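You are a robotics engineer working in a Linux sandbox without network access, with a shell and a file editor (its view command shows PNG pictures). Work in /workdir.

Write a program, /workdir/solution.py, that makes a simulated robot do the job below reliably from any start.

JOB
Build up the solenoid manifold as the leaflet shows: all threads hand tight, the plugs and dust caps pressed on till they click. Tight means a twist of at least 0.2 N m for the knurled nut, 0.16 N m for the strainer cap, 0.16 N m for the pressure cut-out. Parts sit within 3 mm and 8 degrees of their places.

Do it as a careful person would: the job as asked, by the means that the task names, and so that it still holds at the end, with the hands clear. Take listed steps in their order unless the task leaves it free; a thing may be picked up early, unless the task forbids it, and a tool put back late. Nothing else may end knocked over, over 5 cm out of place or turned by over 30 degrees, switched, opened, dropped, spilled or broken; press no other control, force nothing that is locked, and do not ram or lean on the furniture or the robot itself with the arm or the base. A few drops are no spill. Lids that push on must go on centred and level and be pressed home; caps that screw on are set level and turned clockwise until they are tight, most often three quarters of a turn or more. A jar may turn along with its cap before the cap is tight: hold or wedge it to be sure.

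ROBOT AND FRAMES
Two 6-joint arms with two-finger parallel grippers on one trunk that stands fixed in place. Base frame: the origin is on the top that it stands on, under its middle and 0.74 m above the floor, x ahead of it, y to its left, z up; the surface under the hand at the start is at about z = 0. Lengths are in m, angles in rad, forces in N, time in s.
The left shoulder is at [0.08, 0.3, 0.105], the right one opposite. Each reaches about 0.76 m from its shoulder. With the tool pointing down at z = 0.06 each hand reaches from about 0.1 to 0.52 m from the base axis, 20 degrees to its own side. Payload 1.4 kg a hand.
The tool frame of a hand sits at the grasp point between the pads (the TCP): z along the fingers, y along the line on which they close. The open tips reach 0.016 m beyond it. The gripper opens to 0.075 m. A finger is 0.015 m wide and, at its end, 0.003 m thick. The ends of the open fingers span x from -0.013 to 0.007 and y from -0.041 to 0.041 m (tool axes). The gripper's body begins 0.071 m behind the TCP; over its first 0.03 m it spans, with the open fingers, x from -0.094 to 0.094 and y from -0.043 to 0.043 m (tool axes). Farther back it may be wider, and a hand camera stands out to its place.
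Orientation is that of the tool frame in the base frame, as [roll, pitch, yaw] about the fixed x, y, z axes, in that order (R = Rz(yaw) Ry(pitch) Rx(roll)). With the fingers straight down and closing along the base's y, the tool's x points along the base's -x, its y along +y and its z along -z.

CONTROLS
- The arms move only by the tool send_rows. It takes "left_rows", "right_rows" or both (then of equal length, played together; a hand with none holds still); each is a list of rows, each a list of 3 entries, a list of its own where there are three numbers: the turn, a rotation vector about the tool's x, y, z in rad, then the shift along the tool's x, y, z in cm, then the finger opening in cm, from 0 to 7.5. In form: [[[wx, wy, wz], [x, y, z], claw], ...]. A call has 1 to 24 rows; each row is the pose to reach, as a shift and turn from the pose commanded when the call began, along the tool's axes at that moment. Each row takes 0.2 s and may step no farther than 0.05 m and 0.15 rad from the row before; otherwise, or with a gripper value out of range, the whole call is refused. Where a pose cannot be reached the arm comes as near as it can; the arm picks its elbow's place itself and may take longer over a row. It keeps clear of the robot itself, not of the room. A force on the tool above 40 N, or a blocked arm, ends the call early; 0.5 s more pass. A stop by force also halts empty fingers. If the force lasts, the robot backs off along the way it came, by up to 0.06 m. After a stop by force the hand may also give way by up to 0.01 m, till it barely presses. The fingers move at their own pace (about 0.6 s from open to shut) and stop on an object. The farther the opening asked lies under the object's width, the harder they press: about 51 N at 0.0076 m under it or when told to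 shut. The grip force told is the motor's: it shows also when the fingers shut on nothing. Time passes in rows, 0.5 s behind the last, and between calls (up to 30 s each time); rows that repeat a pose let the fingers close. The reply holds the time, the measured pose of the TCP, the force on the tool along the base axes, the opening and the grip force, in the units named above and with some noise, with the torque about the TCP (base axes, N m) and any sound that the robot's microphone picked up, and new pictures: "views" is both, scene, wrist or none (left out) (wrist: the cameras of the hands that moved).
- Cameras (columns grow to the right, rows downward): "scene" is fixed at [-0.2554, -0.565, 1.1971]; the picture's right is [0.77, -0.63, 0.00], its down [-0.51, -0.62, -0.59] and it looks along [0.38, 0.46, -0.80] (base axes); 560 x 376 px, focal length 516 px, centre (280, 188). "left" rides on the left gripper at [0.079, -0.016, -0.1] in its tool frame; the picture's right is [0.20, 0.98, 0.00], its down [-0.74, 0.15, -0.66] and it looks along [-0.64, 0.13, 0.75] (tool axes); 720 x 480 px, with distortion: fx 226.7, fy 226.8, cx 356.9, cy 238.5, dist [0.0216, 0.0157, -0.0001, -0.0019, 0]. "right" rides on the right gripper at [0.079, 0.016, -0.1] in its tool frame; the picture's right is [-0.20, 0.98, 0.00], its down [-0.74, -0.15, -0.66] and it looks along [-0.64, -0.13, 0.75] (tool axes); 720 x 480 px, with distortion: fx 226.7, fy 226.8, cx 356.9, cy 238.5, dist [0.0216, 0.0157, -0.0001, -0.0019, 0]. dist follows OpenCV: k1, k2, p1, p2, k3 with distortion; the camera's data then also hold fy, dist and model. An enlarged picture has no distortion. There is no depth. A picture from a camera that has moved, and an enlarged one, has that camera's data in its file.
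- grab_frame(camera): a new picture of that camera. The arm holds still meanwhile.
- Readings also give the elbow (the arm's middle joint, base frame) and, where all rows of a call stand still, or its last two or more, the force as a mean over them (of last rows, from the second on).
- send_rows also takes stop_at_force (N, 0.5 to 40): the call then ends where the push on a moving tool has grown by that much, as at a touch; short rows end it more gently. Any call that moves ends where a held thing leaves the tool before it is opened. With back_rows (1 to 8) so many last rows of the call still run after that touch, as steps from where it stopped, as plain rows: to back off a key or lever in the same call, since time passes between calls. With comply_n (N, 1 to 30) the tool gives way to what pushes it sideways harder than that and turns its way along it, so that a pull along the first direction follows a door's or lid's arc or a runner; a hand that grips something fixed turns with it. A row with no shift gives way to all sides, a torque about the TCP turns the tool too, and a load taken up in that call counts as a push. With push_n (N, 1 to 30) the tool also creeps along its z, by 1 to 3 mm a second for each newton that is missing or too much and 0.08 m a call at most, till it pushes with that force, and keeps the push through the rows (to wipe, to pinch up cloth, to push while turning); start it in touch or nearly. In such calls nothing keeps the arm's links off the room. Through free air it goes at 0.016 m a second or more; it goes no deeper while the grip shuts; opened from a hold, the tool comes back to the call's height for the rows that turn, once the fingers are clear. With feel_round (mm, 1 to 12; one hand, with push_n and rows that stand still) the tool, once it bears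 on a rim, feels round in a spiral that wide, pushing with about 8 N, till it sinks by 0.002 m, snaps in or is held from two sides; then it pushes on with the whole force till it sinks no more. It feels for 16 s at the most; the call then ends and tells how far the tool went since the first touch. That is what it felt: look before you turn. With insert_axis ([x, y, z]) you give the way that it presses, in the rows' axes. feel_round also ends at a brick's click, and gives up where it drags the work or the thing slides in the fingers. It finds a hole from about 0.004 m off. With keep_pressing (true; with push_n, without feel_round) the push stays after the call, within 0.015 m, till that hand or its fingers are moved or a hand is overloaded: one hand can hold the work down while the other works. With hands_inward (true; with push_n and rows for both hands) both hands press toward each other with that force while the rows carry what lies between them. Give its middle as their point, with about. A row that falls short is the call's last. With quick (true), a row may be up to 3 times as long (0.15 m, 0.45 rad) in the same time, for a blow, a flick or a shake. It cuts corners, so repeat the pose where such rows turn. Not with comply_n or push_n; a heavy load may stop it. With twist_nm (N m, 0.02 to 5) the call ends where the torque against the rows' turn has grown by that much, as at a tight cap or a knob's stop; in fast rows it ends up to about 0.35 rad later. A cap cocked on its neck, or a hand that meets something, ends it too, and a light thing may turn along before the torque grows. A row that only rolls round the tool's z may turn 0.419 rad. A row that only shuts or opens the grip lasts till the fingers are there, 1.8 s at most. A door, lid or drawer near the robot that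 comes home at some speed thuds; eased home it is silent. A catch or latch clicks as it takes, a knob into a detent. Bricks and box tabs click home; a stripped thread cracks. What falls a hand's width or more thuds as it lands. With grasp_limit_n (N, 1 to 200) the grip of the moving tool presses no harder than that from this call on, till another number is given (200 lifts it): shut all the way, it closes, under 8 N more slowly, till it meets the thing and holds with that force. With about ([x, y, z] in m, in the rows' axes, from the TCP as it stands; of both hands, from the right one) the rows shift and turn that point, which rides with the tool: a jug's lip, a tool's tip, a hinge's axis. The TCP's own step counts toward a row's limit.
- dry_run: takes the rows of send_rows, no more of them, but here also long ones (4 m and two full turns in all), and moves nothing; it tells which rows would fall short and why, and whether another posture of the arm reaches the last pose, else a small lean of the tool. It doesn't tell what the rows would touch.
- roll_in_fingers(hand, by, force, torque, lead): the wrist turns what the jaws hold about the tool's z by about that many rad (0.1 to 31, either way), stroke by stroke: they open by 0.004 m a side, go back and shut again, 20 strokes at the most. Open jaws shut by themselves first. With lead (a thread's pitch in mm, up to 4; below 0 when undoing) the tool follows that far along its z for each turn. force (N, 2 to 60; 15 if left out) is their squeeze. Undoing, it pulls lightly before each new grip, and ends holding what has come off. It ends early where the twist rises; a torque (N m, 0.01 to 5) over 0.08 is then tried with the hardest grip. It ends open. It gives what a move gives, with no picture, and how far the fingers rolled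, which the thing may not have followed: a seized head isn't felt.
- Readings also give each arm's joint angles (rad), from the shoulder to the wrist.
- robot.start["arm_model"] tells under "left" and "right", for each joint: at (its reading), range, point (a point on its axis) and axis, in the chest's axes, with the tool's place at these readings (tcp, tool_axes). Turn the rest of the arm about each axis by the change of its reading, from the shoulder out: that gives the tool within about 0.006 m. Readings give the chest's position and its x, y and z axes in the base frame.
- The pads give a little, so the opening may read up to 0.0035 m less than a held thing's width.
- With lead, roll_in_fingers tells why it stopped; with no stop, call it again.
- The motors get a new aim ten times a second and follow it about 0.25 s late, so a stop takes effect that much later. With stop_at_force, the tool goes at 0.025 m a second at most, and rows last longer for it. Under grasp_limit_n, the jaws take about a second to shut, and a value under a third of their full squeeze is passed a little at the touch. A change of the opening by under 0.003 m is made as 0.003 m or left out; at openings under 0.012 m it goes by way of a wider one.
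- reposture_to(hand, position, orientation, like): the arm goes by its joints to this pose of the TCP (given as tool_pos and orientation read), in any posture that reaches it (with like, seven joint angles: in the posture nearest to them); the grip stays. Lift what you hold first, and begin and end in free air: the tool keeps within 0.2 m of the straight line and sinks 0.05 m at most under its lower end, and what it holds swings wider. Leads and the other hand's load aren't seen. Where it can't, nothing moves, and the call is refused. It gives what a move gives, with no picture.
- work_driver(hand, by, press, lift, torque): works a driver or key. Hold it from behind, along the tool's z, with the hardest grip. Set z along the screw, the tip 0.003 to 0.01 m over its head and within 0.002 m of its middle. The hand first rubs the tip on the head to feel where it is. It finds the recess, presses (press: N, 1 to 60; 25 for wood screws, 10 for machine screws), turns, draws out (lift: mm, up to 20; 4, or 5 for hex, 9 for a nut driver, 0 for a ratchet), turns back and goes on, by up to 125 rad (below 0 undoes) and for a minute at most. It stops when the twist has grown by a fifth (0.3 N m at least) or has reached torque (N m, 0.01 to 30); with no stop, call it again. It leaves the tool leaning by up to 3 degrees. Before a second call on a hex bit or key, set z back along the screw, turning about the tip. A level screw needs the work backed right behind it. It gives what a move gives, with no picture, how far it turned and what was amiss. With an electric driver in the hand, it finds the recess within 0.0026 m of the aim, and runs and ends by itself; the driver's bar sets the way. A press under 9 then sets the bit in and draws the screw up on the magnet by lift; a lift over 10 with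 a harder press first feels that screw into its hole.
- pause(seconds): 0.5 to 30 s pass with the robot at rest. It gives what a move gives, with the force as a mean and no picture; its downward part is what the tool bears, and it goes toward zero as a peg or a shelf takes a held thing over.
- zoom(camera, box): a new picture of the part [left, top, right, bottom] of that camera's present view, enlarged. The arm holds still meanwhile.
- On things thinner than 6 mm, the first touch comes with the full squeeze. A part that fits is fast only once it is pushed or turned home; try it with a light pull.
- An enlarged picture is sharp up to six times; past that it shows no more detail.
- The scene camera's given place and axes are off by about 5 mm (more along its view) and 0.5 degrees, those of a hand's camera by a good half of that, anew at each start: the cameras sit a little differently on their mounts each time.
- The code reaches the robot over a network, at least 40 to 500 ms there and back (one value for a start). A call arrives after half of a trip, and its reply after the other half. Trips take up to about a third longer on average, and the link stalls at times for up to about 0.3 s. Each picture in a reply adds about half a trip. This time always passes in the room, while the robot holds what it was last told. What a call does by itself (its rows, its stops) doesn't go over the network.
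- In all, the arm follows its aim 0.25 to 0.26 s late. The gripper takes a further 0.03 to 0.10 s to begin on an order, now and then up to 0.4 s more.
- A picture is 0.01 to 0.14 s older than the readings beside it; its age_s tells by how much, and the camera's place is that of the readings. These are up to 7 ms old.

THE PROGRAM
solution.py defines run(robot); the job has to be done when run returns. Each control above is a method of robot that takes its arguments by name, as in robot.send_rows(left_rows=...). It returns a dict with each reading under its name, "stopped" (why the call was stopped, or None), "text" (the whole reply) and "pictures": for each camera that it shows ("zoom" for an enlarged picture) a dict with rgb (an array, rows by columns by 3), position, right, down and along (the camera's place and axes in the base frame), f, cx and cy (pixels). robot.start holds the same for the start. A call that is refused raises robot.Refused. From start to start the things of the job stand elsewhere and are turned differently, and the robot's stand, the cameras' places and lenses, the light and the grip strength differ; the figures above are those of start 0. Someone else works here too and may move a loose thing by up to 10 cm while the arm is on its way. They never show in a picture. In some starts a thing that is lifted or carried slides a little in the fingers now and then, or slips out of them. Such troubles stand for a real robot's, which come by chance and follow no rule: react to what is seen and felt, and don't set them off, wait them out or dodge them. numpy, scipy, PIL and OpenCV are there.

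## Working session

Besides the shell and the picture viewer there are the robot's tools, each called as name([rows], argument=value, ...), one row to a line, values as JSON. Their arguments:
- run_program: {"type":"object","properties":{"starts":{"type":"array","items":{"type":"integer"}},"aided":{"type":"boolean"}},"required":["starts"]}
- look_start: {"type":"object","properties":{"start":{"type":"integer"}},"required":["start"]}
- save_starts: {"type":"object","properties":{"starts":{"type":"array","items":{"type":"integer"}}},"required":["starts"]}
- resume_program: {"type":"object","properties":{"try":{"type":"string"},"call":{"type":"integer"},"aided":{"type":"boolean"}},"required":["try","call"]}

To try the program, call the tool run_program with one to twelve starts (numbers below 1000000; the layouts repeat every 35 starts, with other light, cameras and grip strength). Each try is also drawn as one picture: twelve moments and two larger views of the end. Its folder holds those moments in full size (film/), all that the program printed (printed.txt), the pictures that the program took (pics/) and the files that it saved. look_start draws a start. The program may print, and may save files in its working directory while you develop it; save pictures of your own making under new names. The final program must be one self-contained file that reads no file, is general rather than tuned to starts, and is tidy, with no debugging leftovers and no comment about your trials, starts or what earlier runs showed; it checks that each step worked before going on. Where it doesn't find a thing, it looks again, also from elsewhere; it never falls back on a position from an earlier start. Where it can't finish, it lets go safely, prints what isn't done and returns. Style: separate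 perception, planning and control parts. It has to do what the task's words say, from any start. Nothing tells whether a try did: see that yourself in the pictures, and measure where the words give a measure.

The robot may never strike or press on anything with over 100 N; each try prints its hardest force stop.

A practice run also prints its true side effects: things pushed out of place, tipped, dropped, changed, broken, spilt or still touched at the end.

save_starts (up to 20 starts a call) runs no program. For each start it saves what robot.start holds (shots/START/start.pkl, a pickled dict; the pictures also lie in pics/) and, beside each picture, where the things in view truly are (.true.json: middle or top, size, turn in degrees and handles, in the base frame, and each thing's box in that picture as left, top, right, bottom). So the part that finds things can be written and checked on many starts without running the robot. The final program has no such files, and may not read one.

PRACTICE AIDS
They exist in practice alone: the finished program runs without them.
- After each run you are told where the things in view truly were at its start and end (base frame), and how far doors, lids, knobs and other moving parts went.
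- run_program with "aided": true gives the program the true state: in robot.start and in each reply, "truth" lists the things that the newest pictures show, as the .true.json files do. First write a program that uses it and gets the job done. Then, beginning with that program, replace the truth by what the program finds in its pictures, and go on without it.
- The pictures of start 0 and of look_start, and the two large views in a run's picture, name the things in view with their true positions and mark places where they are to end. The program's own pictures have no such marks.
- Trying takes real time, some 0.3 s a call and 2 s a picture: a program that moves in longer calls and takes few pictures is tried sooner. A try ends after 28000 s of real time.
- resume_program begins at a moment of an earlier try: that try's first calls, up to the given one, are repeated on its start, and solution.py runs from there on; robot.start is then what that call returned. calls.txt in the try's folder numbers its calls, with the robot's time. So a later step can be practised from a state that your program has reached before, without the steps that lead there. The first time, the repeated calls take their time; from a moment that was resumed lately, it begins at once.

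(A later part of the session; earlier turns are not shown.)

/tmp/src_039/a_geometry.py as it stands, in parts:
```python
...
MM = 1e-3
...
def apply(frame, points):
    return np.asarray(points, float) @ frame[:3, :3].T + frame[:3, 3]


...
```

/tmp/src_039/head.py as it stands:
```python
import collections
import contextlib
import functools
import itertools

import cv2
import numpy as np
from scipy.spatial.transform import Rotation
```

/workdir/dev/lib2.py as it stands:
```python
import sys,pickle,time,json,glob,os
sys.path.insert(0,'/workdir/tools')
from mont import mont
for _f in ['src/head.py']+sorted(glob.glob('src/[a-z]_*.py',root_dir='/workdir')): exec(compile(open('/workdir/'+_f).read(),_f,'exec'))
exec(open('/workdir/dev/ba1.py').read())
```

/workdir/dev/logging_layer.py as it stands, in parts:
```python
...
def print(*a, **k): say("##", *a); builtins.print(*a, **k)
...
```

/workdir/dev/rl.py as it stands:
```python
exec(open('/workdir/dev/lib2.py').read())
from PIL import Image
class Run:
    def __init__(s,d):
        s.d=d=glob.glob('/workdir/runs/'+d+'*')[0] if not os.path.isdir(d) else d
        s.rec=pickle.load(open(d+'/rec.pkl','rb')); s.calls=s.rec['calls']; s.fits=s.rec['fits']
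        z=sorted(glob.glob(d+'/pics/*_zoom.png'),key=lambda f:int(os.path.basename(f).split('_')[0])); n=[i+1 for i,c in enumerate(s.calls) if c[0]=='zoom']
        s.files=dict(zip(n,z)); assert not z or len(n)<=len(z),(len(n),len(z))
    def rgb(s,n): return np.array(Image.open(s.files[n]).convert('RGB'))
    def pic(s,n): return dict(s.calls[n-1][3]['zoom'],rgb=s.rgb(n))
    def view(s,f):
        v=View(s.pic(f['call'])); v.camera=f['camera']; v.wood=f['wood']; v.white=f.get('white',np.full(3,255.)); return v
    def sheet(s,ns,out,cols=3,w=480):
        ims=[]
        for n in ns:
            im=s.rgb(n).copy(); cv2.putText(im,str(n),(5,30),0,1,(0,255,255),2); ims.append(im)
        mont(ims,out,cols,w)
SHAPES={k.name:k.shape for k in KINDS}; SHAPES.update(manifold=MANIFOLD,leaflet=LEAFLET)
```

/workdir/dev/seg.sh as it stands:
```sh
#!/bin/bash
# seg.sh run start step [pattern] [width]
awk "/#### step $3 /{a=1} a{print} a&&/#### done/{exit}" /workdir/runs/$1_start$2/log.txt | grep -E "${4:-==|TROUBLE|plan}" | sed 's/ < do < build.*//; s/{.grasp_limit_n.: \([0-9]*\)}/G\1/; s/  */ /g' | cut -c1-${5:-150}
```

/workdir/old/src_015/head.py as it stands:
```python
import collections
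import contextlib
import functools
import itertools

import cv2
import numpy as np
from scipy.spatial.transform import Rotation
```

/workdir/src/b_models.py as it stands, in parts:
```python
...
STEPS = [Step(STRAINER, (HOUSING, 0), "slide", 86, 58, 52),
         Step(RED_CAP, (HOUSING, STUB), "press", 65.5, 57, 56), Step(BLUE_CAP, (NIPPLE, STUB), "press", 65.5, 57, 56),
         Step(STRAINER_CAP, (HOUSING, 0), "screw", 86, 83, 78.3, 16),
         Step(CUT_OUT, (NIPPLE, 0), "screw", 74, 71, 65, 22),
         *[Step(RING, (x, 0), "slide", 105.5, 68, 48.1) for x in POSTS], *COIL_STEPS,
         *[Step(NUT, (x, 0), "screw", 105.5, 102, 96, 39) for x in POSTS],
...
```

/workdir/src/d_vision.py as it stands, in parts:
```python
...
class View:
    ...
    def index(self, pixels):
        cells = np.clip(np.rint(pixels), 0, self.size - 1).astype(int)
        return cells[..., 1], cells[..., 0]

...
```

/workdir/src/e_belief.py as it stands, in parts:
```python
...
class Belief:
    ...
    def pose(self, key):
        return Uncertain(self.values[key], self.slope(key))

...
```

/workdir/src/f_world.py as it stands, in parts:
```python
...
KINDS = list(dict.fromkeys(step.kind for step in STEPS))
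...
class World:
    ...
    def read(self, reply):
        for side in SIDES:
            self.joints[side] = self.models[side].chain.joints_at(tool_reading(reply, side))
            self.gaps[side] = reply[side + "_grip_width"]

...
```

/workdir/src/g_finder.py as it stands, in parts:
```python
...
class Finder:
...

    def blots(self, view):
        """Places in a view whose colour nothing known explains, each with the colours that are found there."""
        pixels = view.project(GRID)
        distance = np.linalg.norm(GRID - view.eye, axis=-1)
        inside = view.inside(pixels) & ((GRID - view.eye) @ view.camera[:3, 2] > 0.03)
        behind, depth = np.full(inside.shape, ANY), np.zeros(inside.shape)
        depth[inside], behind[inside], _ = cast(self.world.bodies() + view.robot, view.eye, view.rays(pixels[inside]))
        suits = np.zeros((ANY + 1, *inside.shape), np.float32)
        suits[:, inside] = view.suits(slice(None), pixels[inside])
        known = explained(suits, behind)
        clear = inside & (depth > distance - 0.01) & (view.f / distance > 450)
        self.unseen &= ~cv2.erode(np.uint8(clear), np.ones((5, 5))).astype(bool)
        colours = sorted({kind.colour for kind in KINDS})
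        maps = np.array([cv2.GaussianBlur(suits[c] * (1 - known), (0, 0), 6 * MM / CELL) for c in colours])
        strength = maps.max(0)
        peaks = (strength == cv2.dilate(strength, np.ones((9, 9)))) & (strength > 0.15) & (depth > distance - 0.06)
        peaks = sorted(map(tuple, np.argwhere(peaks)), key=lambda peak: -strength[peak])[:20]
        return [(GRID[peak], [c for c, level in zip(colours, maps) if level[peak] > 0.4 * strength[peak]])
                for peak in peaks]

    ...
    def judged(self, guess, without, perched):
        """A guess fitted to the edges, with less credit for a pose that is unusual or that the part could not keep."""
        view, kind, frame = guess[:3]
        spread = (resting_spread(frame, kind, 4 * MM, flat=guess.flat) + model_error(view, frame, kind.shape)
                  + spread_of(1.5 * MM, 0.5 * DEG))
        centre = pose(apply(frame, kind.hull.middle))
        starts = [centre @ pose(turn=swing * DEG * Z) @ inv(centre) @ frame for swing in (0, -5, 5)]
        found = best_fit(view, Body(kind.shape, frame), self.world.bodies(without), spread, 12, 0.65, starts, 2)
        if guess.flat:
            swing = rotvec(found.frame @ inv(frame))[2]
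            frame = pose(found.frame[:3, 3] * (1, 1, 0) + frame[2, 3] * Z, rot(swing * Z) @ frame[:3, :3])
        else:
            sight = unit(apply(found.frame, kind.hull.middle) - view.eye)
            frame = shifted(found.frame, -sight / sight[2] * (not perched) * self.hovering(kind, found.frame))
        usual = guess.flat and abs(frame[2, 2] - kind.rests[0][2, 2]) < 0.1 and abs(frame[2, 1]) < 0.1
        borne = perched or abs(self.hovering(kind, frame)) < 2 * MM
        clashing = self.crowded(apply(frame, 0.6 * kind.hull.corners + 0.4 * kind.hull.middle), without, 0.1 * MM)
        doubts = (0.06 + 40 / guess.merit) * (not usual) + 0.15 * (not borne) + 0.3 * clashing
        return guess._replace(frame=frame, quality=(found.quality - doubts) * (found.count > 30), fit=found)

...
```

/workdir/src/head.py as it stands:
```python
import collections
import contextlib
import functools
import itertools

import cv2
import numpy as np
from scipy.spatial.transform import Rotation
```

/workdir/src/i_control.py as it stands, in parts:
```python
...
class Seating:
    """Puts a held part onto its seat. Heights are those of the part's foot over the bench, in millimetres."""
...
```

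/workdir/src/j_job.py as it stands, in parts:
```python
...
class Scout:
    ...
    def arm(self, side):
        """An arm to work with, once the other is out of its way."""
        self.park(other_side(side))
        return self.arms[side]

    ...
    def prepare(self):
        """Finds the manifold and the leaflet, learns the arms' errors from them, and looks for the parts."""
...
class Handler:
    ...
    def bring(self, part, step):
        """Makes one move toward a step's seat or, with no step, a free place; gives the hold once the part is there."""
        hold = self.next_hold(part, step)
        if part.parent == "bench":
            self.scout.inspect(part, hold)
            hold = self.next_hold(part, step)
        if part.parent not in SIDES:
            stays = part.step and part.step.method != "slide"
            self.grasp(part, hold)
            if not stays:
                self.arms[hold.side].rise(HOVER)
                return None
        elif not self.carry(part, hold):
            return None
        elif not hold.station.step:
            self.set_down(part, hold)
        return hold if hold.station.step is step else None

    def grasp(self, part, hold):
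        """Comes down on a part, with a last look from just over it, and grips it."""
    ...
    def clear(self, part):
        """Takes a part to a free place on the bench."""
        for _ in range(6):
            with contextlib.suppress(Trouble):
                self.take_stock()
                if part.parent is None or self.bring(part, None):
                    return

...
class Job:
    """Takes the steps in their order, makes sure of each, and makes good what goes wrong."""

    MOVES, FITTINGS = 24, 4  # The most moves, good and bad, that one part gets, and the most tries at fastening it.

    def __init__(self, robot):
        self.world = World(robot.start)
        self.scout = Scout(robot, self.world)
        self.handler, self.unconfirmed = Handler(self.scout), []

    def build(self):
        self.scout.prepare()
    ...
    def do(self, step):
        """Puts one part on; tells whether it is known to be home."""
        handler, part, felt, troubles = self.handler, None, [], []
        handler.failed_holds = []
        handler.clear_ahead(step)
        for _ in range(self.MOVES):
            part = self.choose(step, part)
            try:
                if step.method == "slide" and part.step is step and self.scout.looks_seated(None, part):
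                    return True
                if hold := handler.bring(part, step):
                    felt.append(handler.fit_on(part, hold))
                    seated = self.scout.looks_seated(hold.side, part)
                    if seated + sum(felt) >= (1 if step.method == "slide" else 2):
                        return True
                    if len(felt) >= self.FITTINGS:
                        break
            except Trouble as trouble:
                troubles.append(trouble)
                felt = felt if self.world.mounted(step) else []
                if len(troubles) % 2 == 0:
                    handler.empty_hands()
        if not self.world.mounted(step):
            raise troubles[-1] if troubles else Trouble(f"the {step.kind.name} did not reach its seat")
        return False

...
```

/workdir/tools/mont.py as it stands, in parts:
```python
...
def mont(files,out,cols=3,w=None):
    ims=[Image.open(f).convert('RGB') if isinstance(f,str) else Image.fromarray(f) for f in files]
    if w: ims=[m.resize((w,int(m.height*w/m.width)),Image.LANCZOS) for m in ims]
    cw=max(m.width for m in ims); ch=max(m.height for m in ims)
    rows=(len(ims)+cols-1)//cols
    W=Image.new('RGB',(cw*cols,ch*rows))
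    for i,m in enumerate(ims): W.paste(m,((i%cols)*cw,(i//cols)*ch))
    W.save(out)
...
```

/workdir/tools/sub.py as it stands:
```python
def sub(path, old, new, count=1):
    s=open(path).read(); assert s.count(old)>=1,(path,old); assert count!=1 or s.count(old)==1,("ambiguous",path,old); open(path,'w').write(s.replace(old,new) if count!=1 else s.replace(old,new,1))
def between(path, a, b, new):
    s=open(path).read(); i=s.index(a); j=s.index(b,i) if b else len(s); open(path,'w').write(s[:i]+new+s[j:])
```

```bash
cd /workdir && python3 - <<'E'
exec(open('tools/sub.py').read())
sub('src/g_finder.py','''    def blots(self, view):''','''    def steady(self, kind, frame, without):
        """Whether a part could keep a pose: it touches down, and either under its middle or near something to lean on."""
        corners, middle = apply(frame, kind.hull.corners), apply(frame, kind.bulk_middle)
        feet = cv2.convexHull(np.float32((corners - middle)[corners[:, 2] < corners[:, 2].min() + 1.5 * MM, :2] / MM))
        return (abs(self.hovering(kind, frame)) < 2 * MM
                and (cv2.pointPolygonTest(feet, (0, 0), True) > -1 or self.crowded(corners, without, 12 * MM)))

    def blots(self, view):''')
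sub('src/g_finder.py','''borne = perched or abs(self.hovering(kind, frame)) < 2 * MM''','''borne = perched or self.steady(kind, frame, without)''')
E
cat > /tmp/t.py <<'E'
exec(open('/workdir/dev/mk.py').read())
class F(Finder):
    def __init__(s): pass
    def hovering(s,k,f): return 0
    def crowded(s,*a): return False
for k in KINDS: print(k.name,[F().steady(k,pose((0.3,0.1,0),0.3*Z)@r,None) for r in k.rests],sum(F().steady(k,r,None) for r in k.leanings),len(k.leanings))
E
python3 /tmp/t.py; export OMP_NUM_THREADS=1;  (python3 dev/confirm_test.py 039 151:997,1167 152:1021,1099 153:1018,56,57 154:1001 156:1120,1204 159:1239,1314 143:397,401,415 148:915 | grep merit -v | sed 's/   ev.*//' | grep -v '^$' ) & (python3 dev/confirm_test.py 038 105:966 106:992 107:1402 110:1072 113:969 122:572 124:1507 108:687 | sed 's/   ev.*//' | grep -v '^$' ); wait
```

```text
mesh strainer [True, True, True] 2 6
red dust cap [True, True, True] 0 6
blue dust cap [True, True, True] 0 6
strainer cap [True, True, True] 0 6
pressure cut-out [True, True, True] 2 6
seal ring [True, False] 0 3
blue coil [True, True, True, True, True] 2 48
green coil [True, True, True, True, True] 2 48
red coil [True, True, True, True, True] 2 48
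knurled nut [True, True, True] 1 6
coil plug [True, True, True, True, True] 3 48
 105 966 coil plug [0. 0. 1.] m789 q0.66 was 0.53 raw 0.77 left [227.3 403.8  18. ]
 106 992 coil plug [0. 0. 1.] m811 q0.66 was 0.54 raw 0.77 left [230.5  23.5  18. ]
 107 1402 coil plug [0. 0. 1.] m825 q0.63 was 0.56 raw 0.74 left [225.2  67.2  18. ]
 110 1072 coil plug [0. 0. 1.] m792 q0.61 was 0.55 raw 0.72 left [187.  109.7  18. ]
 113 969 coil plug [ 0.  -0.9  0.4] m618 q0.72 was 0.67 raw 0.85 right [ 401.2 -260.5   21.1]
 122 572 coil plug [1. 0. 0.] m582 q0.15 was 0.34 raw 0.15 left [187.  345.4  12.5]
 124 1507 coil plug [0.  0.7 0.8] m719 q0.68 was 0.71 raw 0.79 left [168.  131.7  14.9]
 108 687 seal ring [ 1.  -0.   0.1] m313 q0.51 was 0.52 raw 0.85 right [ 164.2 -421.7   12.1]
 151 997 coil plug [0. 0. 1.] m752 q0.64 was 0.55 raw 0.75 left [207.6 108.4  18. ]
 151 1167 coil plug [0. 0. 1.] m796 q0.63 was 0.60 raw 0.74 left [207.6  90.3  18. ]
 152 1021 coil plug [0. 0. 1.] m751 q0.64 was 0.55 raw 0.75 left [250. 423.  18.]
 152 1099 coil plug [0. 0. 1.] m812 q0.62 was 0.55 raw 0.73 left [226.8 257.9  18. ]
 153 1018 coil plug [0. 0. 1.] m794 q0.66 was 0.56 raw 0.77 left [228.3 423.4  18. ]
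 153 56 coil plug [1. 0. 0.] m782 q0.57 was 0.60 raw 0.57 left [398.7 330.2  12.5]
 153 57 coil plug [0.9 0.4 0.2] m1008 q0.51 was 0.68 raw 0.61 left [300.9 185.   15.3]
 154 1001 coil plug [0. 0. 1.] m771 q0.66 was 0.58 raw 0.77 left [165. -15.  18.]
 156 1120 coil plug [0. 0. 1.] m806 q0.65 was 0.60 raw 0.76 left [208.   47.7  18. ]
 156 1204 coil plug [0. 0. 1.] m747 q0.61 was 0.52 raw 0.72 left [206.  48.  18.]
 159 1239 coil plug [0. 0. 1.] m809 q0.64 was 0.56 raw 0.75 left [182.8 128.9  18. ]
 159 1314 coil plug [0. 0. 1.] m824 q0.65 was 0.54 raw 0.76 left [184.5 128.9  18. ]
 143 397 seal ring [ 0.6 -0.1  0.8] m257 q0.68 was 0.68 raw 0.89 left [349.7 550.9  10.4]
 143 401 seal ring [1.  0.  0.3] m218 q0.54 was 0.54 raw 0.73 left [344.4 550.7  12.5]
 143 415 seal ring [0.6 0.1 0.8] m218 q0.39 was 0.39 raw 0.63 left [350.5 561.1  10.1]
 148 915 coil plug [ 0.  -0.9  0.4] m635 q0.71 was 0.63 raw 0.83 right [ 400.  -261.8   21.1]
```

```bash
cd /workdir && python3 - <<'E'
exec(open('tools/sub.py').read())
sub('src/g_finder.py','''apply(frame, kind.hull.corners), apply(frame, kind.bulk_middle)
''','''apply(frame, kind.hull.corners), apply(frame, kind.bulk_middle * Z)
''')
sub('src/g_finder.py','''"""Whether a part could keep a pose: it touches down, and either under its middle or near something to lean on."""''','''"""Whether a part could keep a pose: it touches down under its middle, or next to something to lean on."""''')
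E
python3 /tmp/t.py | grep ring; python3 dev/confirm_test.py 039 153:30,56,57,282 | sed 's/   ev.*//' | grep -v '^$'; grep -n "cand.*coil plug" runs/039_start153/log.txt | head -20
```

```text
seal ring [True, True] 1 3
 153 30 coil plug [-0.9  0.4 -0. ] m579 q0.49 was 0.47 raw 0.61 scene [305.7 189.2  15.2]
 153 56 coil plug [1. 0. 0.] m782 q0.56 was 0.60 raw 0.56 left [398.7 330.2  12.5]
 153 57 coil plug [0.9 0.4 0.2] m1008 q0.51 was 0.68 raw 0.61 left [300.9 185.   15.3]
 153 282 coil plug [ 0.9  0.4 -0. ] m385 q0.52 was 0.42 raw 0.68 left [291.8 185.8  15. ]
55:    cand 30 [309. 189.] coil plug up [1. 0. 0.] m586 q0.47 LEAN cpu 4.5
89:    cand 47 [ 144. -108.] coil plug up [1. 0. 0.] m827 q0.65  cpu 2.0
117:    cand 56 [396. 336.] coil plug up [1. 0. 0.] m722 q0.60 LEAN cpu 4.5
119:    cand 57 [303. 183.] coil plug up [1. 0. 0.] m873 q0.68 LEAN cpu 4.6
174:    cand 80 [399. 330.] coil plug up [1. 0. 0.] m445 q0.52  cpu 5.7
635:    cand 282 [297. 184.] coil plug up [1. 0. 0.] m381 q0.42 LEAN cpu 5.2
1981:    cand 904 [397. 401.] coil plug up [1. 0. 0.] m845 q0.66  cpu 0.8
2026:    cand 924 [354. 423.] coil plug up [1. 0. 0.] m849 q0.85  cpu 0.9
2075:    cand 946 [333. 423.] coil plug up [0. 0. 1.] m750 q0.52  cpu 3.8
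2164:    cand 981 [228. 255.] coil plug up [1. 0. 0.] m980 q0.74  cpu 1.0
2205:    cand 999 [270. 360.] coil plug up [1. 0. 0.] m911 q0.84  cpu 0.9
2248:    cand 1018 [228. 423.] coil plug up [0. 0. 1.] m735 q0.56 LEAN cpu 4.0
2334:    cand 1052 [ 130. -112.] coil plug up [1. 0. 0.] m874 q0.69  cpu 1.1
2386:    cand 1076 [207. 192.] coil plug up [1. 0. 0.] m873 q0.85  cpu 0.9
2428:    cand 1095 [270. -60.] coil plug up [0. 0. 1.] m826 q0.60  cpu 0.8
```

View /workdir/pics/a.png

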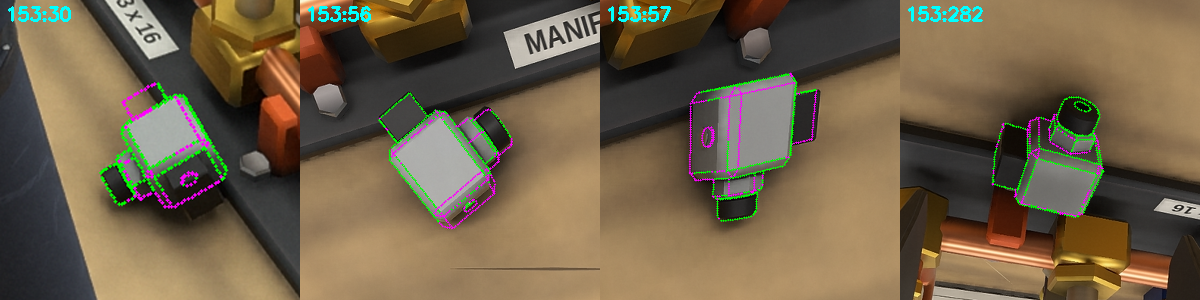

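```bash
cd /workdir && grep -n "steady" src/g_finder.py && grep -n "stays" src/j_job.py && python3 - <<'E'
exec(open('tools/sub.py').read())
sub('src/j_job.py','''            stays = part.step and part.step.method != "slide"
            self.grasp(part, hold)
            if not stays:
''','''            self.grasp(part, hold)
            if not hold.station.step or step.method == "slide":
''')
sub('src/j_job.py','''                    if len(felt) >= self.FITTINGS:
                        break
''','''                    if len(felt) >= self.FITTINGS:
                        break
                    if step.method == "press" and len(felt) % 2 == 0 and not any(felt):
                        handler.clear(part)  # It may be jammed askew, so it comes off and goes on afresh.
''')
sub('src/j_job.py','''MOVES, FITTINGS = 24, 4  #''','''MOVES, FITTINGS = 32, 5  #''')
E
sed -n '/def do(self/,/def choose/p' src/j_job.py; dev/seg.sh 040 188 17 "==|TROUBLE|AT|fit .* coil plug|cand" 140 | tail -75
```

```text
51:    def steady(self, kind, frame, without):
103:        borne = perched or self.steady(kind, frame, without)
215:            stays = part.step and part.step.method != "slide"
217:            if not stays:
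    def do(self, step):
        """Puts one part on; tells whether it is known to be home."""
        handler, part, felt, troubles = self.handler, None, [], []
        handler.failed_holds = []
        handler.clear_ahead(step)
        for _ in range(self.MOVES):
            part = self.choose(step, part)
            try:
                if step.method == "slide" and part.step is step and self.scout.looks_seated(None, part):
                    return True
                if hold := handler.bring(part, step):
                    felt.append(handler.fit_on(part, hold))
                    seated = self.scout.looks_seated(hold.side, part)
                    if seated + sum(felt) >= (1 if step.method == "slide" else 2):
                        return True
                    if len(felt) >= self.FITTINGS:
                        break
                    if step.method == "press" and len(felt) % 2 == 0 and not any(felt):
                        handler.clear(part)  # It may be jammed askew, so it comes off and goes on afresh.
            except Trouble as trouble:
                troubles.append(trouble)
                felt = felt if self.world.mounted(step) else []
                if len(troubles) % 2 == 0:
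                    handler.empty_hands()
        if not self.world.mounted(step):
            raise troubles[-1] if troubles else Trouble(f"the {step.kind.name} did not reach its seat")
        return False

    def choose(self, step, last):
 fit left coil plug q0.66 n574 s1.4 | 0.4 0.6 0.5 -0.1 0.0 -0.1
== carry coil plug [ 133.4 -106.8 50. ] 2432s
 fit left coil plug q0.59 n484 s1.6 | 0.2 0.3 0.7 0.2 0.2 -0.1
== set_down coil plug [228.7 279.1 57.4] 2440s
== inspect coil plug [228. 276. 12.5] 2450s
 cand 1089 [228. 276.] coil plug up [1. 0. 0.] m864 q0.83 cpu 0.9
 fit left coil plug q0.82 n397 s0.4 | -0.0 -0.0 1.3 -0.2 -0.1 -0.0
== grasp coil plug [228.6 274.3 12.5] 2461s
 fit left coil plug q0.83 n453 s3.5 | -0.1 -0.8 0.4 0.2 0.1 -0.3
 fit left coil plug q0.83 n460 s0.5 | -0.2 -0.0 0.9 -0.1 -0.0 -0.1
== carry coil plug [227.7 273.4 54.8] 2483s
 fit left coil plug q0.48 n401 s0.7 | -0.0 0.6 0.3 1.1 -0.1 0.4
 fit left coil plug q0.53 n412 s0.5 | 0.0 0.3 0.7 2.8 -0.3 0.4
== set_down coil plug [249. 440.9 62.1] 2490s
== inspect coil plug [249. 444. 18.] 2500s
 cand 1108 [249. 444.] coil plug up [0. 0. 1.] m732 q0.55 LEAN cpu 4.3
 fit left coil plug q0.66 n457 s0.2 | 0.6 0.1 -1.2 -0.0 0.1 0.0
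== grasp coil plug [252.5 444.5 17.5] 2504s
 fit left coil plug q0.67 n554 s0.3 | 0.4 0.3 -0.7 0.1 0.3 0.0
 fit left coil plug q0.67 n553 s0.6 | 0.4 0.3 -0.9 0.2 0.3 0.1
== carry coil plug [251.1 444.5 57.9] 2525s
 fit left coil plug q0.45 n453 s6.6 | -0.4 0.2 -1.6 -0.1 -1.1 0.4
 fit left coil plug q0.44 n450 s1.8 | -1.2 0.6 -2.1 1.3 1.5 0.5
== fit_on coil plug [319.2 209.6 110.9] 2529s
 AT hover [-0.2 0.5 81.8] tilt [-0.1 0.3] turn -0.00
 fit left coil plug q0.52 n439 s0.6 | -0.5 0.2 0.8 -0.2 -0.3 -0.0
 fit left coil plug q0.53 n446 s0.2 | -0.7 0.4 1.1 -0.1 -0.3 0.1
 AT hover [ 0.1 0. 80.3] tilt [ 0. -0.1] turn 0.00
 AT caught [-0.2 2.4 77.5] tilt [ 0. -0.7] turn 0.00
 AT stir [ 0.8 2.3 77.5] tilt [ 0.1 -0.9] turn -0.00
 AT caught [ 0. 2.2 77.4] tilt [ 0.1 -0.9] turn -0.00
 AT stir [ 0.5 2.5 77.5] tilt [ 0. -0.9] turn 0.00
 AT caught [ 0.5 2.8 77.4] tilt [ 0. -1.] turn 0.00
 AT stir [ 0.6 1.5 77.4] tilt [-0.1 -0.6] turn -0.00
!! TROUBLE the coil plug catches on its seat < lower < fit_on
== carry coil plug [320.4 207.2 103.8] 2564s
 fit left coil plug q0.53 n445 s0.8 | -0.1 0.0 -0.5 0.4 0.9 -0.1
 fit left coil plug q0.51 n453 s0.1 | -0.5 0.2 -0.3 0.5 1.3 -0.1
== fit_on coil plug [318.4 208.5 113.3] 2566s
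 AT hover [ 0.4 -0.2 82.8] tilt [-0.1 0.1] turn 0.00
 fit left coil plug q0.51 n432 s1.7 | -0.3 0.1 1.3 -0.6 -0.6 0.1
 fit left coil plug q0.51 n431 s0.1 | 0.1 -0.1 1.1 -0.7 -1.1 0.0
 AT hover [-0.2 0.3 79.9] tilt [-0.1 0.1] turn 0.00
 AT caught [-0.3 2.2 78.2] tilt [ 0. -0.8] turn 0.00
 AT stir [-0.9 1.8 78.4] tilt [ 0.3 -0.7] turn -0.00
 AT caught [-1.2 1.8 78.3] tilt [ 0.3 -0.7] turn -0.00
 AT stir [-1.7 1.6 78.4] tilt [ 0.6 -0.6] turn -0.01
 AT caught [-2. 1.6 78.3] tilt [ 0.6 -0.6] turn -0.01
 AT stir [ 0.7 -0.9 77.3] tilt [-0. 0.] turn -0.01
!! TROUBLE the coil plug catches on its seat < lower < fit_on
== clear coil plug [319.8 208.7 104. ] 2604s
== carry coil plug [319.8 208.7 104. ] 2605s
 fit left coil plug q0.59 n468 s1.5 | 0.5 -0.3 -1.4 0.6 0.2 -0.1
== set_down coil plug [228.2 276.8 61.8] 2611s
== inspect coil plug [228. 276. 18.] 2621s
 cand 1165 [228. 276.] coil plug up [0. 0. 1.] m742 q0.58 cpu 1.3
 fit left coil plug q0.68 n461 s0.3 | -0.0 0.0 0.2 -0.4 -0.3 0.0
== grasp coil plug [229.6 274.9 18. ] 2623s
 fit left coil plug q0.71 n575 s3.5 | -0.0 -0.9 0.3 -0.3 -0.4 -0.2
 fit left coil plug q0.68 n547 s0.2 | 0.2 -0.4 -0.4 -0.2 -0.2 -0.1
== carry coil plug [227.3 274.8 58.3] 2643s
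 fit left coil plug q0.53 n436 s1.5 | -0.8 0.5 0.4 -0.5 -0.3 0.0
 fit left coil plug q0.52 n434 s0.3 | -1.0 0.6 0.8 -0.6 -0.6 0.1
== fit_on coil plug [318. 212.3 115.7] 2645s
 AT hover [-0.3 -0.8 82. ] tilt [0.3 0.3] turn -0.00
 fit left coil plug q0.62 n448 s0.4 | 0.4 -0.2 -0.4 0.1 -0.0 0.2
 AT hover [ 0.2 0.2 79.5] tilt [-0. -0.1] turn 0.01
 AT lower [-0.6 -0.8 76.2] tilt [ 0.1 -0.3] turn 0.00
 fit left coil plug q0.54 n415 s0.3 | -0.4 0.1 0.2 0.0 0.2 -0.1
 fit left coil plug q0.56 n412 s0.3 | -0.5 0.1 0.2 0.1 0.4 -0.1
 AT lower [ 0.1 -1. 76.3] tilt [-0. -0.] turn 0.00
 AT press True [ 0.6 -1.2 69.5] tilt [-0.2 0.3] turn 0.00
== looks_seated coil plug [319.7 209.4 87. ] 2675s
 fit left coil plug q0.55 n445 s0.8 | -0.6 -0.4 0.4 -0.1 -0.1 -0.1
 SEATED coil plug True [ 72.4 -39.2 69.1] [0.1 0.1 0.2] sd 0.8 TRUTH coil plug [0.319, 0.206, 0.086] y-122.0 t1 [0.068, 0.105]
```

```bash
cd /workdir && cat dev/subset.py; cat build.sh; ls dev | tr '\n' ' '
```

```text
def _subset(self):
    self.scout.prepare(); w = self.world
    for k in range(10):
        RING.squeeze = (1.5, 3.5)[k % 2]; say("#### SQUEEZE", RING.squeeze)
        rings = [p for p in w.loose(np.array([0.25, 0, 0])) if p.kind is RING]
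        if rings: self.handler.failed_holds = []; self.handler.clear(rings[0])
    for k in (5, 6, 7):
        self.do(STEPS[k])
Job.build = _subset
Job.finish = lambda self: None
#!/bin/bash
# usage: build.sh [dev files...]  -> solution.py
cd /workdir
python3 - "$@" <<'P'
import sys,glob
parts=[open(f).read().strip('\n') for f in ['src/head.py']+sorted(glob.glob('src/[a-z]_*.py'))+sys.argv[1:]]
open('solution.py','w').write('\n\n\n'.join(parts).replace('Rotation\n\n\n# ===','Rotation\n\n# ===')+'\n')
P
python3 -m py_compile solution.py && wc -l solution.py
MP.pkl PP.pkl ba.py ba006.pkl ba1.py batch.py cand_stats.py cm_test.py cmdfit.py col0.py collect_survey.py colours.py common0.py common1.py confirm_test.py digest.py drop_sim.py drops.py end_eval.py end_rep.py end_rep2.py err.pkl err0.py exp1.py exp2.py fing.pkl fit_stats.py flip.py flip_eval.py guard.pkl guard_eval.py held_test.py held_z.py ident_eval.py ident_pics.py ident_show.py idle_drift.py kin0.py leaf_all.py leaf_test.py lib0.py lib1.py lib2.py logging_layer.py man0.py man1.py manifolds.pkl mc_plate.py mk.py nut_look.py ov.py parts0.py parts1.py plan_sim.py plug_opt.py plug_opt2.py plug_set.py refit.py rests.py ring_dims.py ring_ov.py ring_slip.py ring_sq.py ring_sq2.py ring_xy.py ring_z.py ring_z2.py rl.py seg.sh selfcol.py selfcol2.py show.py sight_ov.py subset.py surv_eval.py survey.py sysid.py t140.py vis0.py 
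```

```bash
cd /workdir && cat > dev/fault.py <<'E'
_N = collections.Counter()
_press, _poke = Seating.press, Seating.poke
def _faulty(real, count):
    def f(self):
        k = STEPS.index(self.step); _N[k] += count
        if _N[k] > 2: return real(self)
        if k in (2, 15): real(self)      # pressed home, but the click goes unheard
        self.arm.clicked = False; return False
    return f
Seating.press, Seating.poke = _faulty(_press, 1), _faulty(_poke, 0)
def _subset(self):
    self.scout.prepare()
    for k in (1, 2, 5, 6, 8, 9, 11, 12, 14, 15): self.do(STEPS[k])
Job.build = _subset
E
./build.sh dev/logging_layer.py dev/fault.py
```

```text
2806 solution.py
```

run_program(starts=[179,211], aided=true)

```text
start 179: the program ran to its end; ended at 1963 s after 1011 calls; force stops 0; side effects: none; picture: runs/041_start179/film.png
truly, at the start (base frame, m): seal ring middle [0.491, 0.527, 0.004], turned 35.0 degrees; valve coil middle [0.263, 0.741, 0.02], turned -72.0 degrees; seal ring middle [0.207, 0.478, 0.004], turned -25.0 degrees; valve coil middle [0.431, 0.687, 0.02], turned 119.0 degrees; seal ring middle [0.42, 0.591, 0.004], turned 10.0 degrees; valve coil middle [0.072, 0.478, 0.02], turned -85.0 degrees; mesh strainer middle [0.26, 0.37, 0.024], turned 167.0 degrees; knurled nut middle [0.447, 0.018, 0.008], turned 71.0 degrees; coil plug middle [0.177, 0.312, 0.013], turned -143.0 degrees; knurled nut middle [0.243, 0.279, 0.008], turned 163.0 degrees; coil plug middle [0.479, -0.024, 0.013], turned 126.0 degrees; knurled nut middle [0.567, -0.104, 0.008], turned -160.0 degrees; coil plug middle [0.166, -0.052, 0.013], turned 106.0 degrees; strainer cap middle [0.196, 0.388, 0.014], turned 44.0 degrees; pressure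 cut-out middle [0.375, -0.083, 0.013], turned -10.0 degrees; dust cap middle [0.265, 0.203, 0.008], turned -118.0 degrees
truly, at the end (base frame, m): valve coil middle [0.342, 0.318, 0.076], turned -98.0 degrees; seal ring middle [0.358, 0.315, 0.052], turned -77.0 degrees; valve coil middle [0.332, 0.246, 0.076], turned -98.0 degrees; seal ring middle [0.42, 0.591, 0.004], turned 10.0 degrees; valve coil middle [0.072, 0.478, 0.02], turned -85.0 degrees; mesh strainer middle [0.26, 0.37, 0.024], turned 167.0 degrees; knurled nut middle [0.349, 0.244, 0.104], turned -91.0 degrees; coil plug middle [0.313, 0.322, 0.086], turned -99.0 degrees; knurled nut middle [0.358, 0.316, 0.104], turned 138.0 degrees; coil plug middle [0.304, 0.25, 0.086], turned -98.0 degrees; knurled nut middle [0.567, -0.104, 0.008], turned -160.0 degrees; coil plug middle [0.166, -0.052, 0.013], turned 106.0 degrees; strainer cap middle [0.193, 0.389, 0.014], turned 44.0 degrees; pressure cut-out middle [0.375, -0.083, 0.013], turned -10.0 degrees; dust cap middle [0.43, 0.382, 0.064], turned -6.0 degrees; dust cap middle [0.39, 0.089, 0.064], turned -156.0 degrees
Not done: part 1, the mesh strainer.
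Not done: part 4, the strainer cap.
Not done: part 5, the pressure cut-out.
Not done: part 8, the seal ring.
Not done: part 11, the red coil.
Not done: part 14, the knurled nut.
Not done: part 17, the coil plug.
end 1963s cpu 209

start 211: the program ran to its end; ended at 25 s after 9 calls; force stops 0; side effects: none; picture: runs/041_start211/film.png
truly, at the start (base frame, m): seal ring middle [0.477, 0.228, 0.004], turned -22.0 degrees; valve coil middle [0.575, 0.507, 0.02], turned -57.0 degrees; valve coil middle [0.142, 0.558, 0.02], turned 123.0 degrees; seal ring middle [0.376, 0.484, 0.004], turned -51.0 degrees; valve coil middle [0.275, 0.318, 0.02], turned 66.0 degrees; mesh strainer middle [0.305, 0.449, 0.024], turned 103.0 degrees; knurled nut middle [0.178, -0.14, 0.008], turned -155.0 degrees; coil plug middle [0.316, -0.234, 0.013], turned -144.0 degrees; knurled nut middle [0.503, -0.203, 0.008], turned 48.0 degrees; coil plug middle [0.142, -0.005, 0.013], turned -18.0 degrees; knurled nut middle [0.376, -0.401, 0.008], turned -133.0 degrees; coil plug middle [0.314, -0.302, 0.013], turned -42.0 degrees; strainer cap middle [0.423, 0.404, 0.014], turned -5.0 degrees; pressure cut-out middle [0.235, 0.019, 0.013], turned -163.0 degrees; dust cap middle [0.4, -0.187, 0.008], turned 125.0 degrees; plug holder middle [0.261, -0.215, 0.011], turned -99.0 degrees
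truly, at the end (base frame, m): seal ring middle [0.477, 0.228, 0.004], turned -22.0 degrees; valve coil middle [0.575, 0.507, 0.02], turned -57.0 degrees; valve coil middle [0.142, 0.558, 0.02], turned 123.0 degrees; seal ring middle [0.376, 0.484, 0.004], turned -51.0 degrees; valve coil middle [0.275, 0.318, 0.02], turned 66.0 degrees; mesh strainer middle [0.305, 0.449, 0.024], turned 103.0 degrees; knurled nut middle [0.178, -0.14, 0.008], turned -155.0 degrees; coil plug middle [0.316, -0.234, 0.013], turned -144.0 degrees; knurled nut middle [0.503, -0.203, 0.008], turned 48.0 degrees; coil plug middle [0.142, -0.005, 0.013], turned -18.0 degrees; knurled nut middle [0.376, -0.401, 0.008], turned -133.0 degrees; coil plug middle [0.314, -0.302, 0.013], turned -42.0 degrees; strainer cap middle [0.423, 0.404, 0.014], turned -5.0 degrees; pressure cut-out middle [0.235, 0.019, 0.013], turned -163.0 degrees; dust cap middle [0.4, -0.187, 0.008], turned 125.0 degrees; plug holder middle [0.261, -0.215, 0.011], turned -99.0 degrees
Gave up: the manifold is not to be found.
Not done: part 1, the mesh strainer.
Not done: part 2, the red dust cap.
Not done: part 3, the blue dust cap.
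Not done: part 4, the strainer cap.
Not done: part 5, the pressure cut-out.
Not done: part 6, the seal ring.
Not done: part 7, the seal ring.
Not done: part 8, the seal ring.
Not done: part 9, the blue coil.
Not done: part 10, the green coil.
Not done: part 11, the red coil.
Not done: part 12, the knurled nut.
Not done: part 13, the knurled nut.
Not done: part 14, the knurled nut.
Not done: part 15, the coil plug.
Not done: part 16, the coil plug.
Not done: part 17, the coil plug.
end 25s cpu 5
```

```bash
cd /workdir && head -40 runs/041_start211/log.txt | cut -c1-140; ls runs/041_start211/pics; python3 - <<'E'
exec(open('/workdir/dev/rl.py').read())
R=Run('/workdir/runs/041_start211')
ims=[R.rec['start']['pictures']['scene']['rgb']]+[R.rgb(n) for n in sorted(R.files)]
mont(ims,'/workdir/pics/a.png',2,640)
for s in R.rec['snaps']: print(s['call'],s['name'],s['wood'],s['white'])
E
```

```text
    fit scene manifold q0.11 n150 s13.1 | -119.5 1.9 -19.0 -0.3 0.8 -2.2
    fit scene manifold q0.10 n154 s12.4 | -91.8 80.7 3.7 0.4 0.4 -0.9
    fit scene manifold q0.17 n102 s4.6 | 62.8 22.4 16.9 0.3 -0.6 0.6
[1 6s] send l 17  gap 75.1 g 0.1 F [1.2, 1.5, 1.8] T [0.02, 0.03, 0.01]  
    arrive [ 3.  8. -7.  4.  6.  2.] cpu 0.0
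[2 10s] send r 16  gap 75.1 g 0.1 F [0.6, 1.0, -0.9] T [-0.01, -0.04, 0.07]  
    arrive [ 4.  1.  3. -3.  1.  3.] cpu 0.0
[3] zoom scene
    fit scene manifold q0.18 n69 s14.7 | 117.7 -12.2 25.4 0.3 -1.0 -5.8
    fit scene manifold q0.19 n98 s0.4 | 1.8 16.6 2.5 0.1 -0.1 2.6
    fit scene manifold q0.12 n220 s0.8 | -9.6 26.4 3.0 0.2 -0.0 1.7
[4 16s] send l 11  gap 75.1 g 0.0 F [-0.5, 1.0, -3.0] T [-0.01, -0.05, -0.03]  
    arrive [-6.  4.  4.  0. -5. -2.] cpu 0.0
[5] zoom left
[6 19s] send l 11  gap 75.1 g 0.1 F [0.5, -1.0, 0.2] T [0.0, -0.01, -0.04]  
    arrive [ 5. -1. -4.  2.  1.  5.] cpu 0.0
[7 22s] send r 11  gap 75.1 g 0.0 F [-0.4, -0.1, -1.5] T [0.01, -0.01, 0.01]  
    arrive [-6.  5.  4. -1. -5.  2.] cpu 0.0
[8] zoom right
!! TROUBLE the manifold is not to be found < prepare < _subset < run < <module> < _run_code < _run_module_as_main
## Gave up: the manifold is not to be found.
[9 25s] send r 11  gap 75.1 g 0.0 F [0.2, 0.7, -0.3] T [-0.03, 0.01, -0.01]  
    arrive [ 1. -4. -0. -5.  1. -2.] cpu 0.0
## Not done: part 1, the mesh strainer.
## Not done: part 2, the red dust cap.
## Not done: part 3, the blue dust cap.
## Not done: part 4, the strainer cap.
## Not done: part 5, the pressure cut-out.
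## Not done: part 6, the seal ring.
## Not done: part 7, the seal ring.
## Not done: part 8, the seal ring.
## Not done: part 9, the blue coil.
## Not done: part 10, the green coil.
## Not done: part 11, the red coil.
## Not done: part 12, the knurled nut.
## Not done: part 13, the knurled nut.
## Not done: part 14, the knurled nut.
## Not done: part 15, the coil plug.
## Not done: part 16, the coil plug.
## Not done: part 17, the coil plug.
000_left.json
000_left.png
000_right.json
000_right.png
000_scene.json
000_scene.png
004_zoom.json
004_zoom.png
007_zoom.json
007_zoom.png
011_zoom.json
011_zoom.png
0 scene [ 0.1124 -0.1143  4.7049] [254.9991 253.028  246.3984]
3 scene [ 0.1114 -0.1126  4.7154] [254.9997 253.028  246.3984]
5 left [ 0.2    -0.3242  5.0221] [237.8094 239.4801 241.043 ]
8 right [ 0.2165 -0.3373  5.0445] [255.     254.9969 254.9968]
```

View /workdir/pics/a.png

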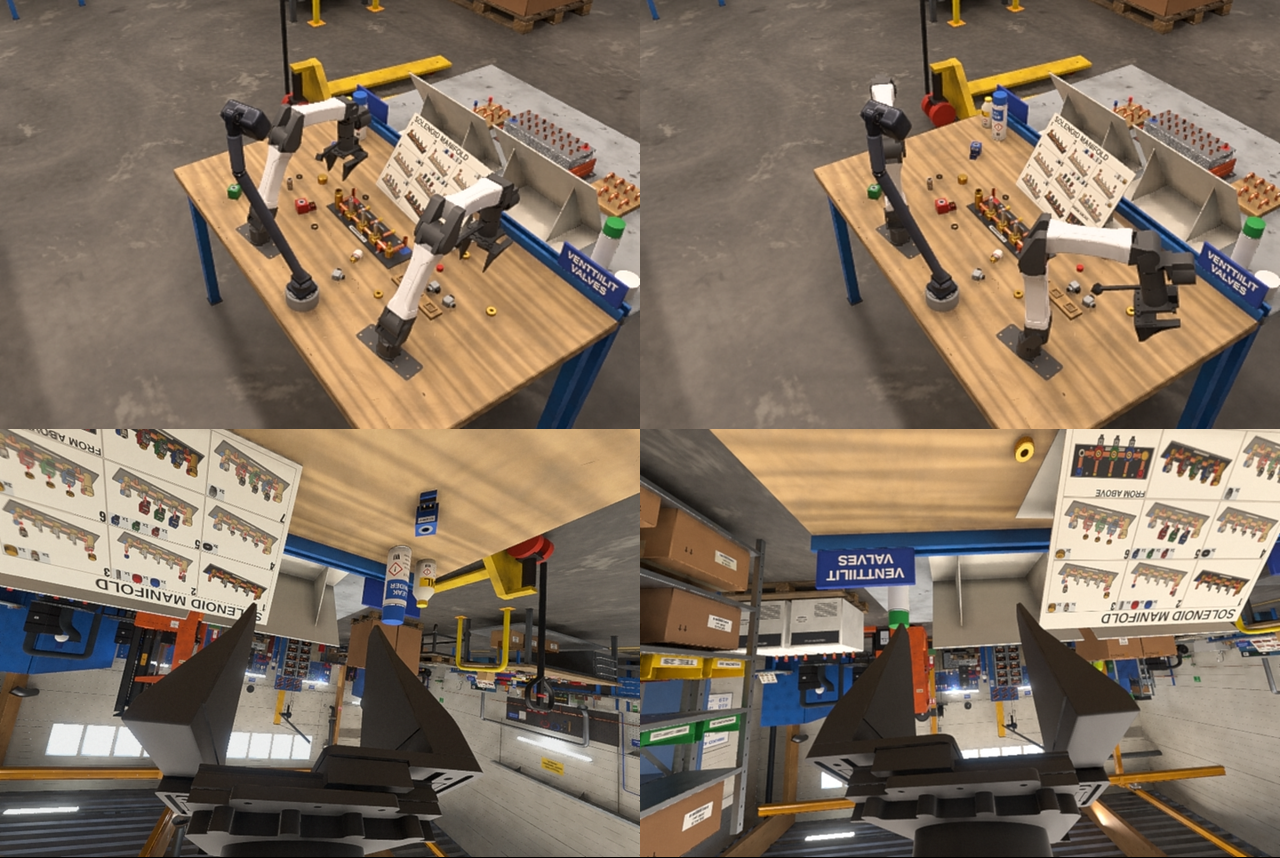

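```bash
cd /workdir && sed -n 1,94p src/d_vision.py; ls shots | wc -l; ls shots | sort -n | tr '\n' ' '; cat dev/leaf_all.py
```

```text
# =====================================================================================================================
# Perception, one picture at a time: colours, rendering, and fitting a known shape to what is seen
# =====================================================================================================================


def colour_features(rgb):
    logs = np.log(rgb.astype(np.float32) + 8)
    return np.stack([logs[..., 0] - logs[..., 1], logs[..., 2] - logs[..., 1], logs.mean(-1)], -1)


@functools.cache
def colour_table():
    """For a grid of colours relative to the bench's wood, and last for glare, how plausible (0 to 1) each class is."""
    grid = np.stack(np.meshgrid(*[np.linspace(-2, 2, 81)] * 3, indexing="ij"), -1).astype(np.float32)
    density = np.zeros((ANY, *grid.shape[:3]), np.float32)
    for colour, modes in COLOUR_MODES.items():
        for share, mean, spread in modes:
            density[colour] += share / np.prod(spread) * (1 + (((grid - mean) / spread) ** 2).sum(-1) / 8) ** -5.5
    plausible = np.minimum(1, 1.5 * np.sqrt(density / np.maximum(density.max(0), 1e-3)))
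    table = np.concatenate([plausible, np.ones((1, *grid.shape[:3]), np.float32)]).reshape(ANY + 1, -1)
    return np.c_[table, np.isin(range(ANY + 1), (LIGHT, STEEL, BRASS, COPPER, ANY))]


class View:
    """A picture without distortion, with its camera's pose and the parts of the robot that hide some of it."""

    def __init__(self, picture):
        self.rgb, self.f, self.centre = picture["rgb"], picture["f"], np.array([picture["cx"], picture["cy"]]) - 0.5
        axes = np.array([picture["right"], picture["down"], picture["along"]]).T
        self.camera = pose(picture["position"], Rotation.from_matrix(axes).as_matrix())
        self.size = np.array(self.rgb.shape[1::-1])
        self.tone = cv2.GaussianBlur(self.rgb.astype(np.float32), (0, 0), 0.7)
        self.robot, self.wood, self.white = [], np.array([0.24, -0.38, 4.9]), cv2.blur(self.tone, (3, 3)).max((0, 1))

    @property
    def eye(self):
        return self.camera[:3, 3]

    def weigh_wood(self, bodies, guess):
        """Takes the colour of the bare bench, against which all others are judged, from where no body hides it."""
        pixels = np.stack(np.meshgrid(*[np.linspace(8, size - 8, 30) for size in self.size]), -1).reshape(-1, 2)
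        rays = self.rays(pixels)
        bare = (cast([*bodies, *self.robot], self.eye, rays)[1] == WOOD) & (rays[:, 2] < -0.1)
        features, self.wood = colour_features(self.tone[self.index(pixels[bare])]), guess
        for spread in (0.14, 0.1, 0.06, 0.04):
            weights = np.exp(-0.5 * (((features - self.wood) / [spread, 1.5 * spread, 0.4]) ** 2).sum(1))
            self.wood = (weights @ features + guess) / (weights.sum() + 1)

    def shades(self):
        """For each pixel, its column of the colour table."""
        cells = np.clip(np.rint((colour_features(self.tone) - self.wood + 2) * 20), 0, 80)
        glare = (self.tone > np.maximum(self.white, 200) * (0.925, 0.925, 0.745)).all(-1)
        return np.where(glare, -1, cells @ [81 * 81, 81, 1]).astype(np.int32)

    def project(self, points):
        local = apply(inv(self.camera), points)
        return self.f * local[..., :2] / np.maximum(local[..., 2:], 1e-3) + self.centre

    def scale(self, point):
        """Pixels to the metre at a point."""
        return self.f / max(apply(inv(self.camera), point)[2], 0.03)

    def rays(self, pixels):
        flat = (np.reshape(pixels, (-1, 2)) - self.centre) / self.f
        return unit(np.c_[flat, np.ones(len(flat))]) @ self.camera[:3, :3].T

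    def on_plane(self, pixels, height):
        rays = self.rays(pixels)
        return self.eye + rays * (height - self.eye[2]) / np.minimum(rays[:, 2:], -1e-3)

    def inside(self, pixels, margin=3):
        return ((pixels >= margin) & (pixels < self.size - 1 - margin)).all(-1)

    def index(self, pixels):
        cells = np.clip(np.rint(pixels), 0, self.size - 1).astype(int)
        return cells[..., 1], cells[..., 0]

    def suits(self, colours, pixels):
        """How well the colours of pixels suit classes."""
        return colour_table()[colours, self.shades[self.index(pixels)]]


def cast(bodies, eye, rays, blank=WOOD):
    """For each unit ray the distance, the colour class and the normal of the nearest surface."""
    depth, normal = np.full(len(rays), 9.0), np.zeros((len(rays), 3))
    colour = np.where((rays[:, 2] > -0.05) & (blank == WOOD), ANY, blank)
    for body in bodies:
        toward = body.middle - eye
        along = rays @ toward
        near = np.flatnonzero(toward @ toward - np.maximum(along, 0) ** 2 < body.shape.radius ** 2)
        local_eye, local_rays = apply(inv(body.frame), eye), rays[near] @ body.frame[:3, :3]
        for solid in body.shape.solids if len(near) else ():
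            which, far, face = solid.hit(local_eye, local_rays)
20
0 1 2 3 4 5 6 7 8 9 10 11 12 13 14 15 16 17 18 19 exec(open('/workdir/dev/mk.py').read())
ims=[]
for d in sorted(glob.glob('runs/039_start*')):
    R=Run(d); best=(0,None)
    u,v=np.meshgrid(np.linspace(-205,205,520),np.linspace(292,5,364)); P=np.c_[u.ravel(),0*u.ravel(),v.ravel()]*MM
    out=np.zeros((len(P),3),np.uint8); sc=np.zeros(len(P))
    for s in R.rec['snaps'][:40]:
        L=[f for n,p,f in s['things'] if n=='leaflet']
        if not L: continue
        vw=R.view(s); Q=apply(L[0]@pose(4*MM*Z,-30.5*DEG*X),P); px=vw.project(Q); ok=vw.inside(px)&((Q-vw.eye)@vw.camera[:3,2]>0.05)
        k=vw.f/np.linalg.norm(Q-vw.eye,axis=1)*ok; m=k>sc*1.1
        im=cv2.remap(R.rgb(s['call']),np.float32(px[:,0]).reshape(u.shape),np.float32(px[:,1]).reshape(u.shape),cv2.INTER_LINEAR).reshape(-1,3)
        out[m]=im[m]; sc[m]=k[m]
    ims.append(out.reshape(*u.shape,3))
mont(ims,'pics/a.png',4,420)
```

save_starts(starts=[350,351,352,353,354,355,356,357,358,359,360,361,362,363,364,365,366,367,368,211])

```text
shots/350: start.pkl, pics/000_scene.true.json, pics/000_right.true.json, pics/000_left.true.json
shots/351: start.pkl, pics/000_scene.true.json, pics/000_right.true.json, pics/000_left.true.json
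shots/352: start.pkl, pics/000_scene.true.json, pics/000_right.true.json, pics/000_left.true.json
shots/353: start.pkl, pics/000_scene.true.json, pics/000_right.true.json, pics/000_left.true.json
shots/354: start.pkl, pics/000_scene.true.json, pics/000_right.true.json, pics/000_left.true.json
shots/355: start.pkl, pics/000_scene.true.json, pics/000_right.true.json, pics/000_left.true.json
shots/356: start.pkl, pics/000_scene.true.json, pics/000_right.true.json, pics/000_left.true.json
shots/357: start.pkl, pics/000_scene.true.json, pics/000_right.true.json, pics/000_left.true.json
shots/358: start.pkl, pics/000_scene.true.json, pics/000_right.true.json, pics/000_left.true.json
shots/359: start.pkl, pics/000_scene.true.json, pics/000_right.true.json, pics/000_left.true.json
shots/360: start.pkl, pics/000_scene.true.json, pics/000_right.true.json, pics/000_left.true.json
shots/361: start.pkl, pics/000_scene.true.json, pics/000_right.true.json, pics/000_left.true.json
shots/362: start.pkl, pics/000_scene.true.json, pics/000_right.true.json, pics/000_left.true.json
shots/363: start.pkl, pics/000_scene.true.json, pics/000_right.true.json, pics/000_left.true.json
shots/364: start.pkl, pics/000_scene.true.json, pics/000_right.true.json, pics/000_left.true.json
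shots/365: start.pkl, pics/000_scene.true.json, pics/000_right.true.json, pics/000_left.true.json
shots/366: start.pkl, pics/000_scene.true.json, pics/000_right.true.json, pics/000_left.true.json
shots/367: start.pkl, pics/000_scene.true.json, pics/000_right.true.json, pics/000_left.true.json
shots/368: start.pkl, pics/000_scene.true.json, pics/000_right.true.json, pics/000_left.true.json
shots/211: start.pkl, pics/000_scene.true.json, pics/000_right.true.json, pics/000_left.true.json
```

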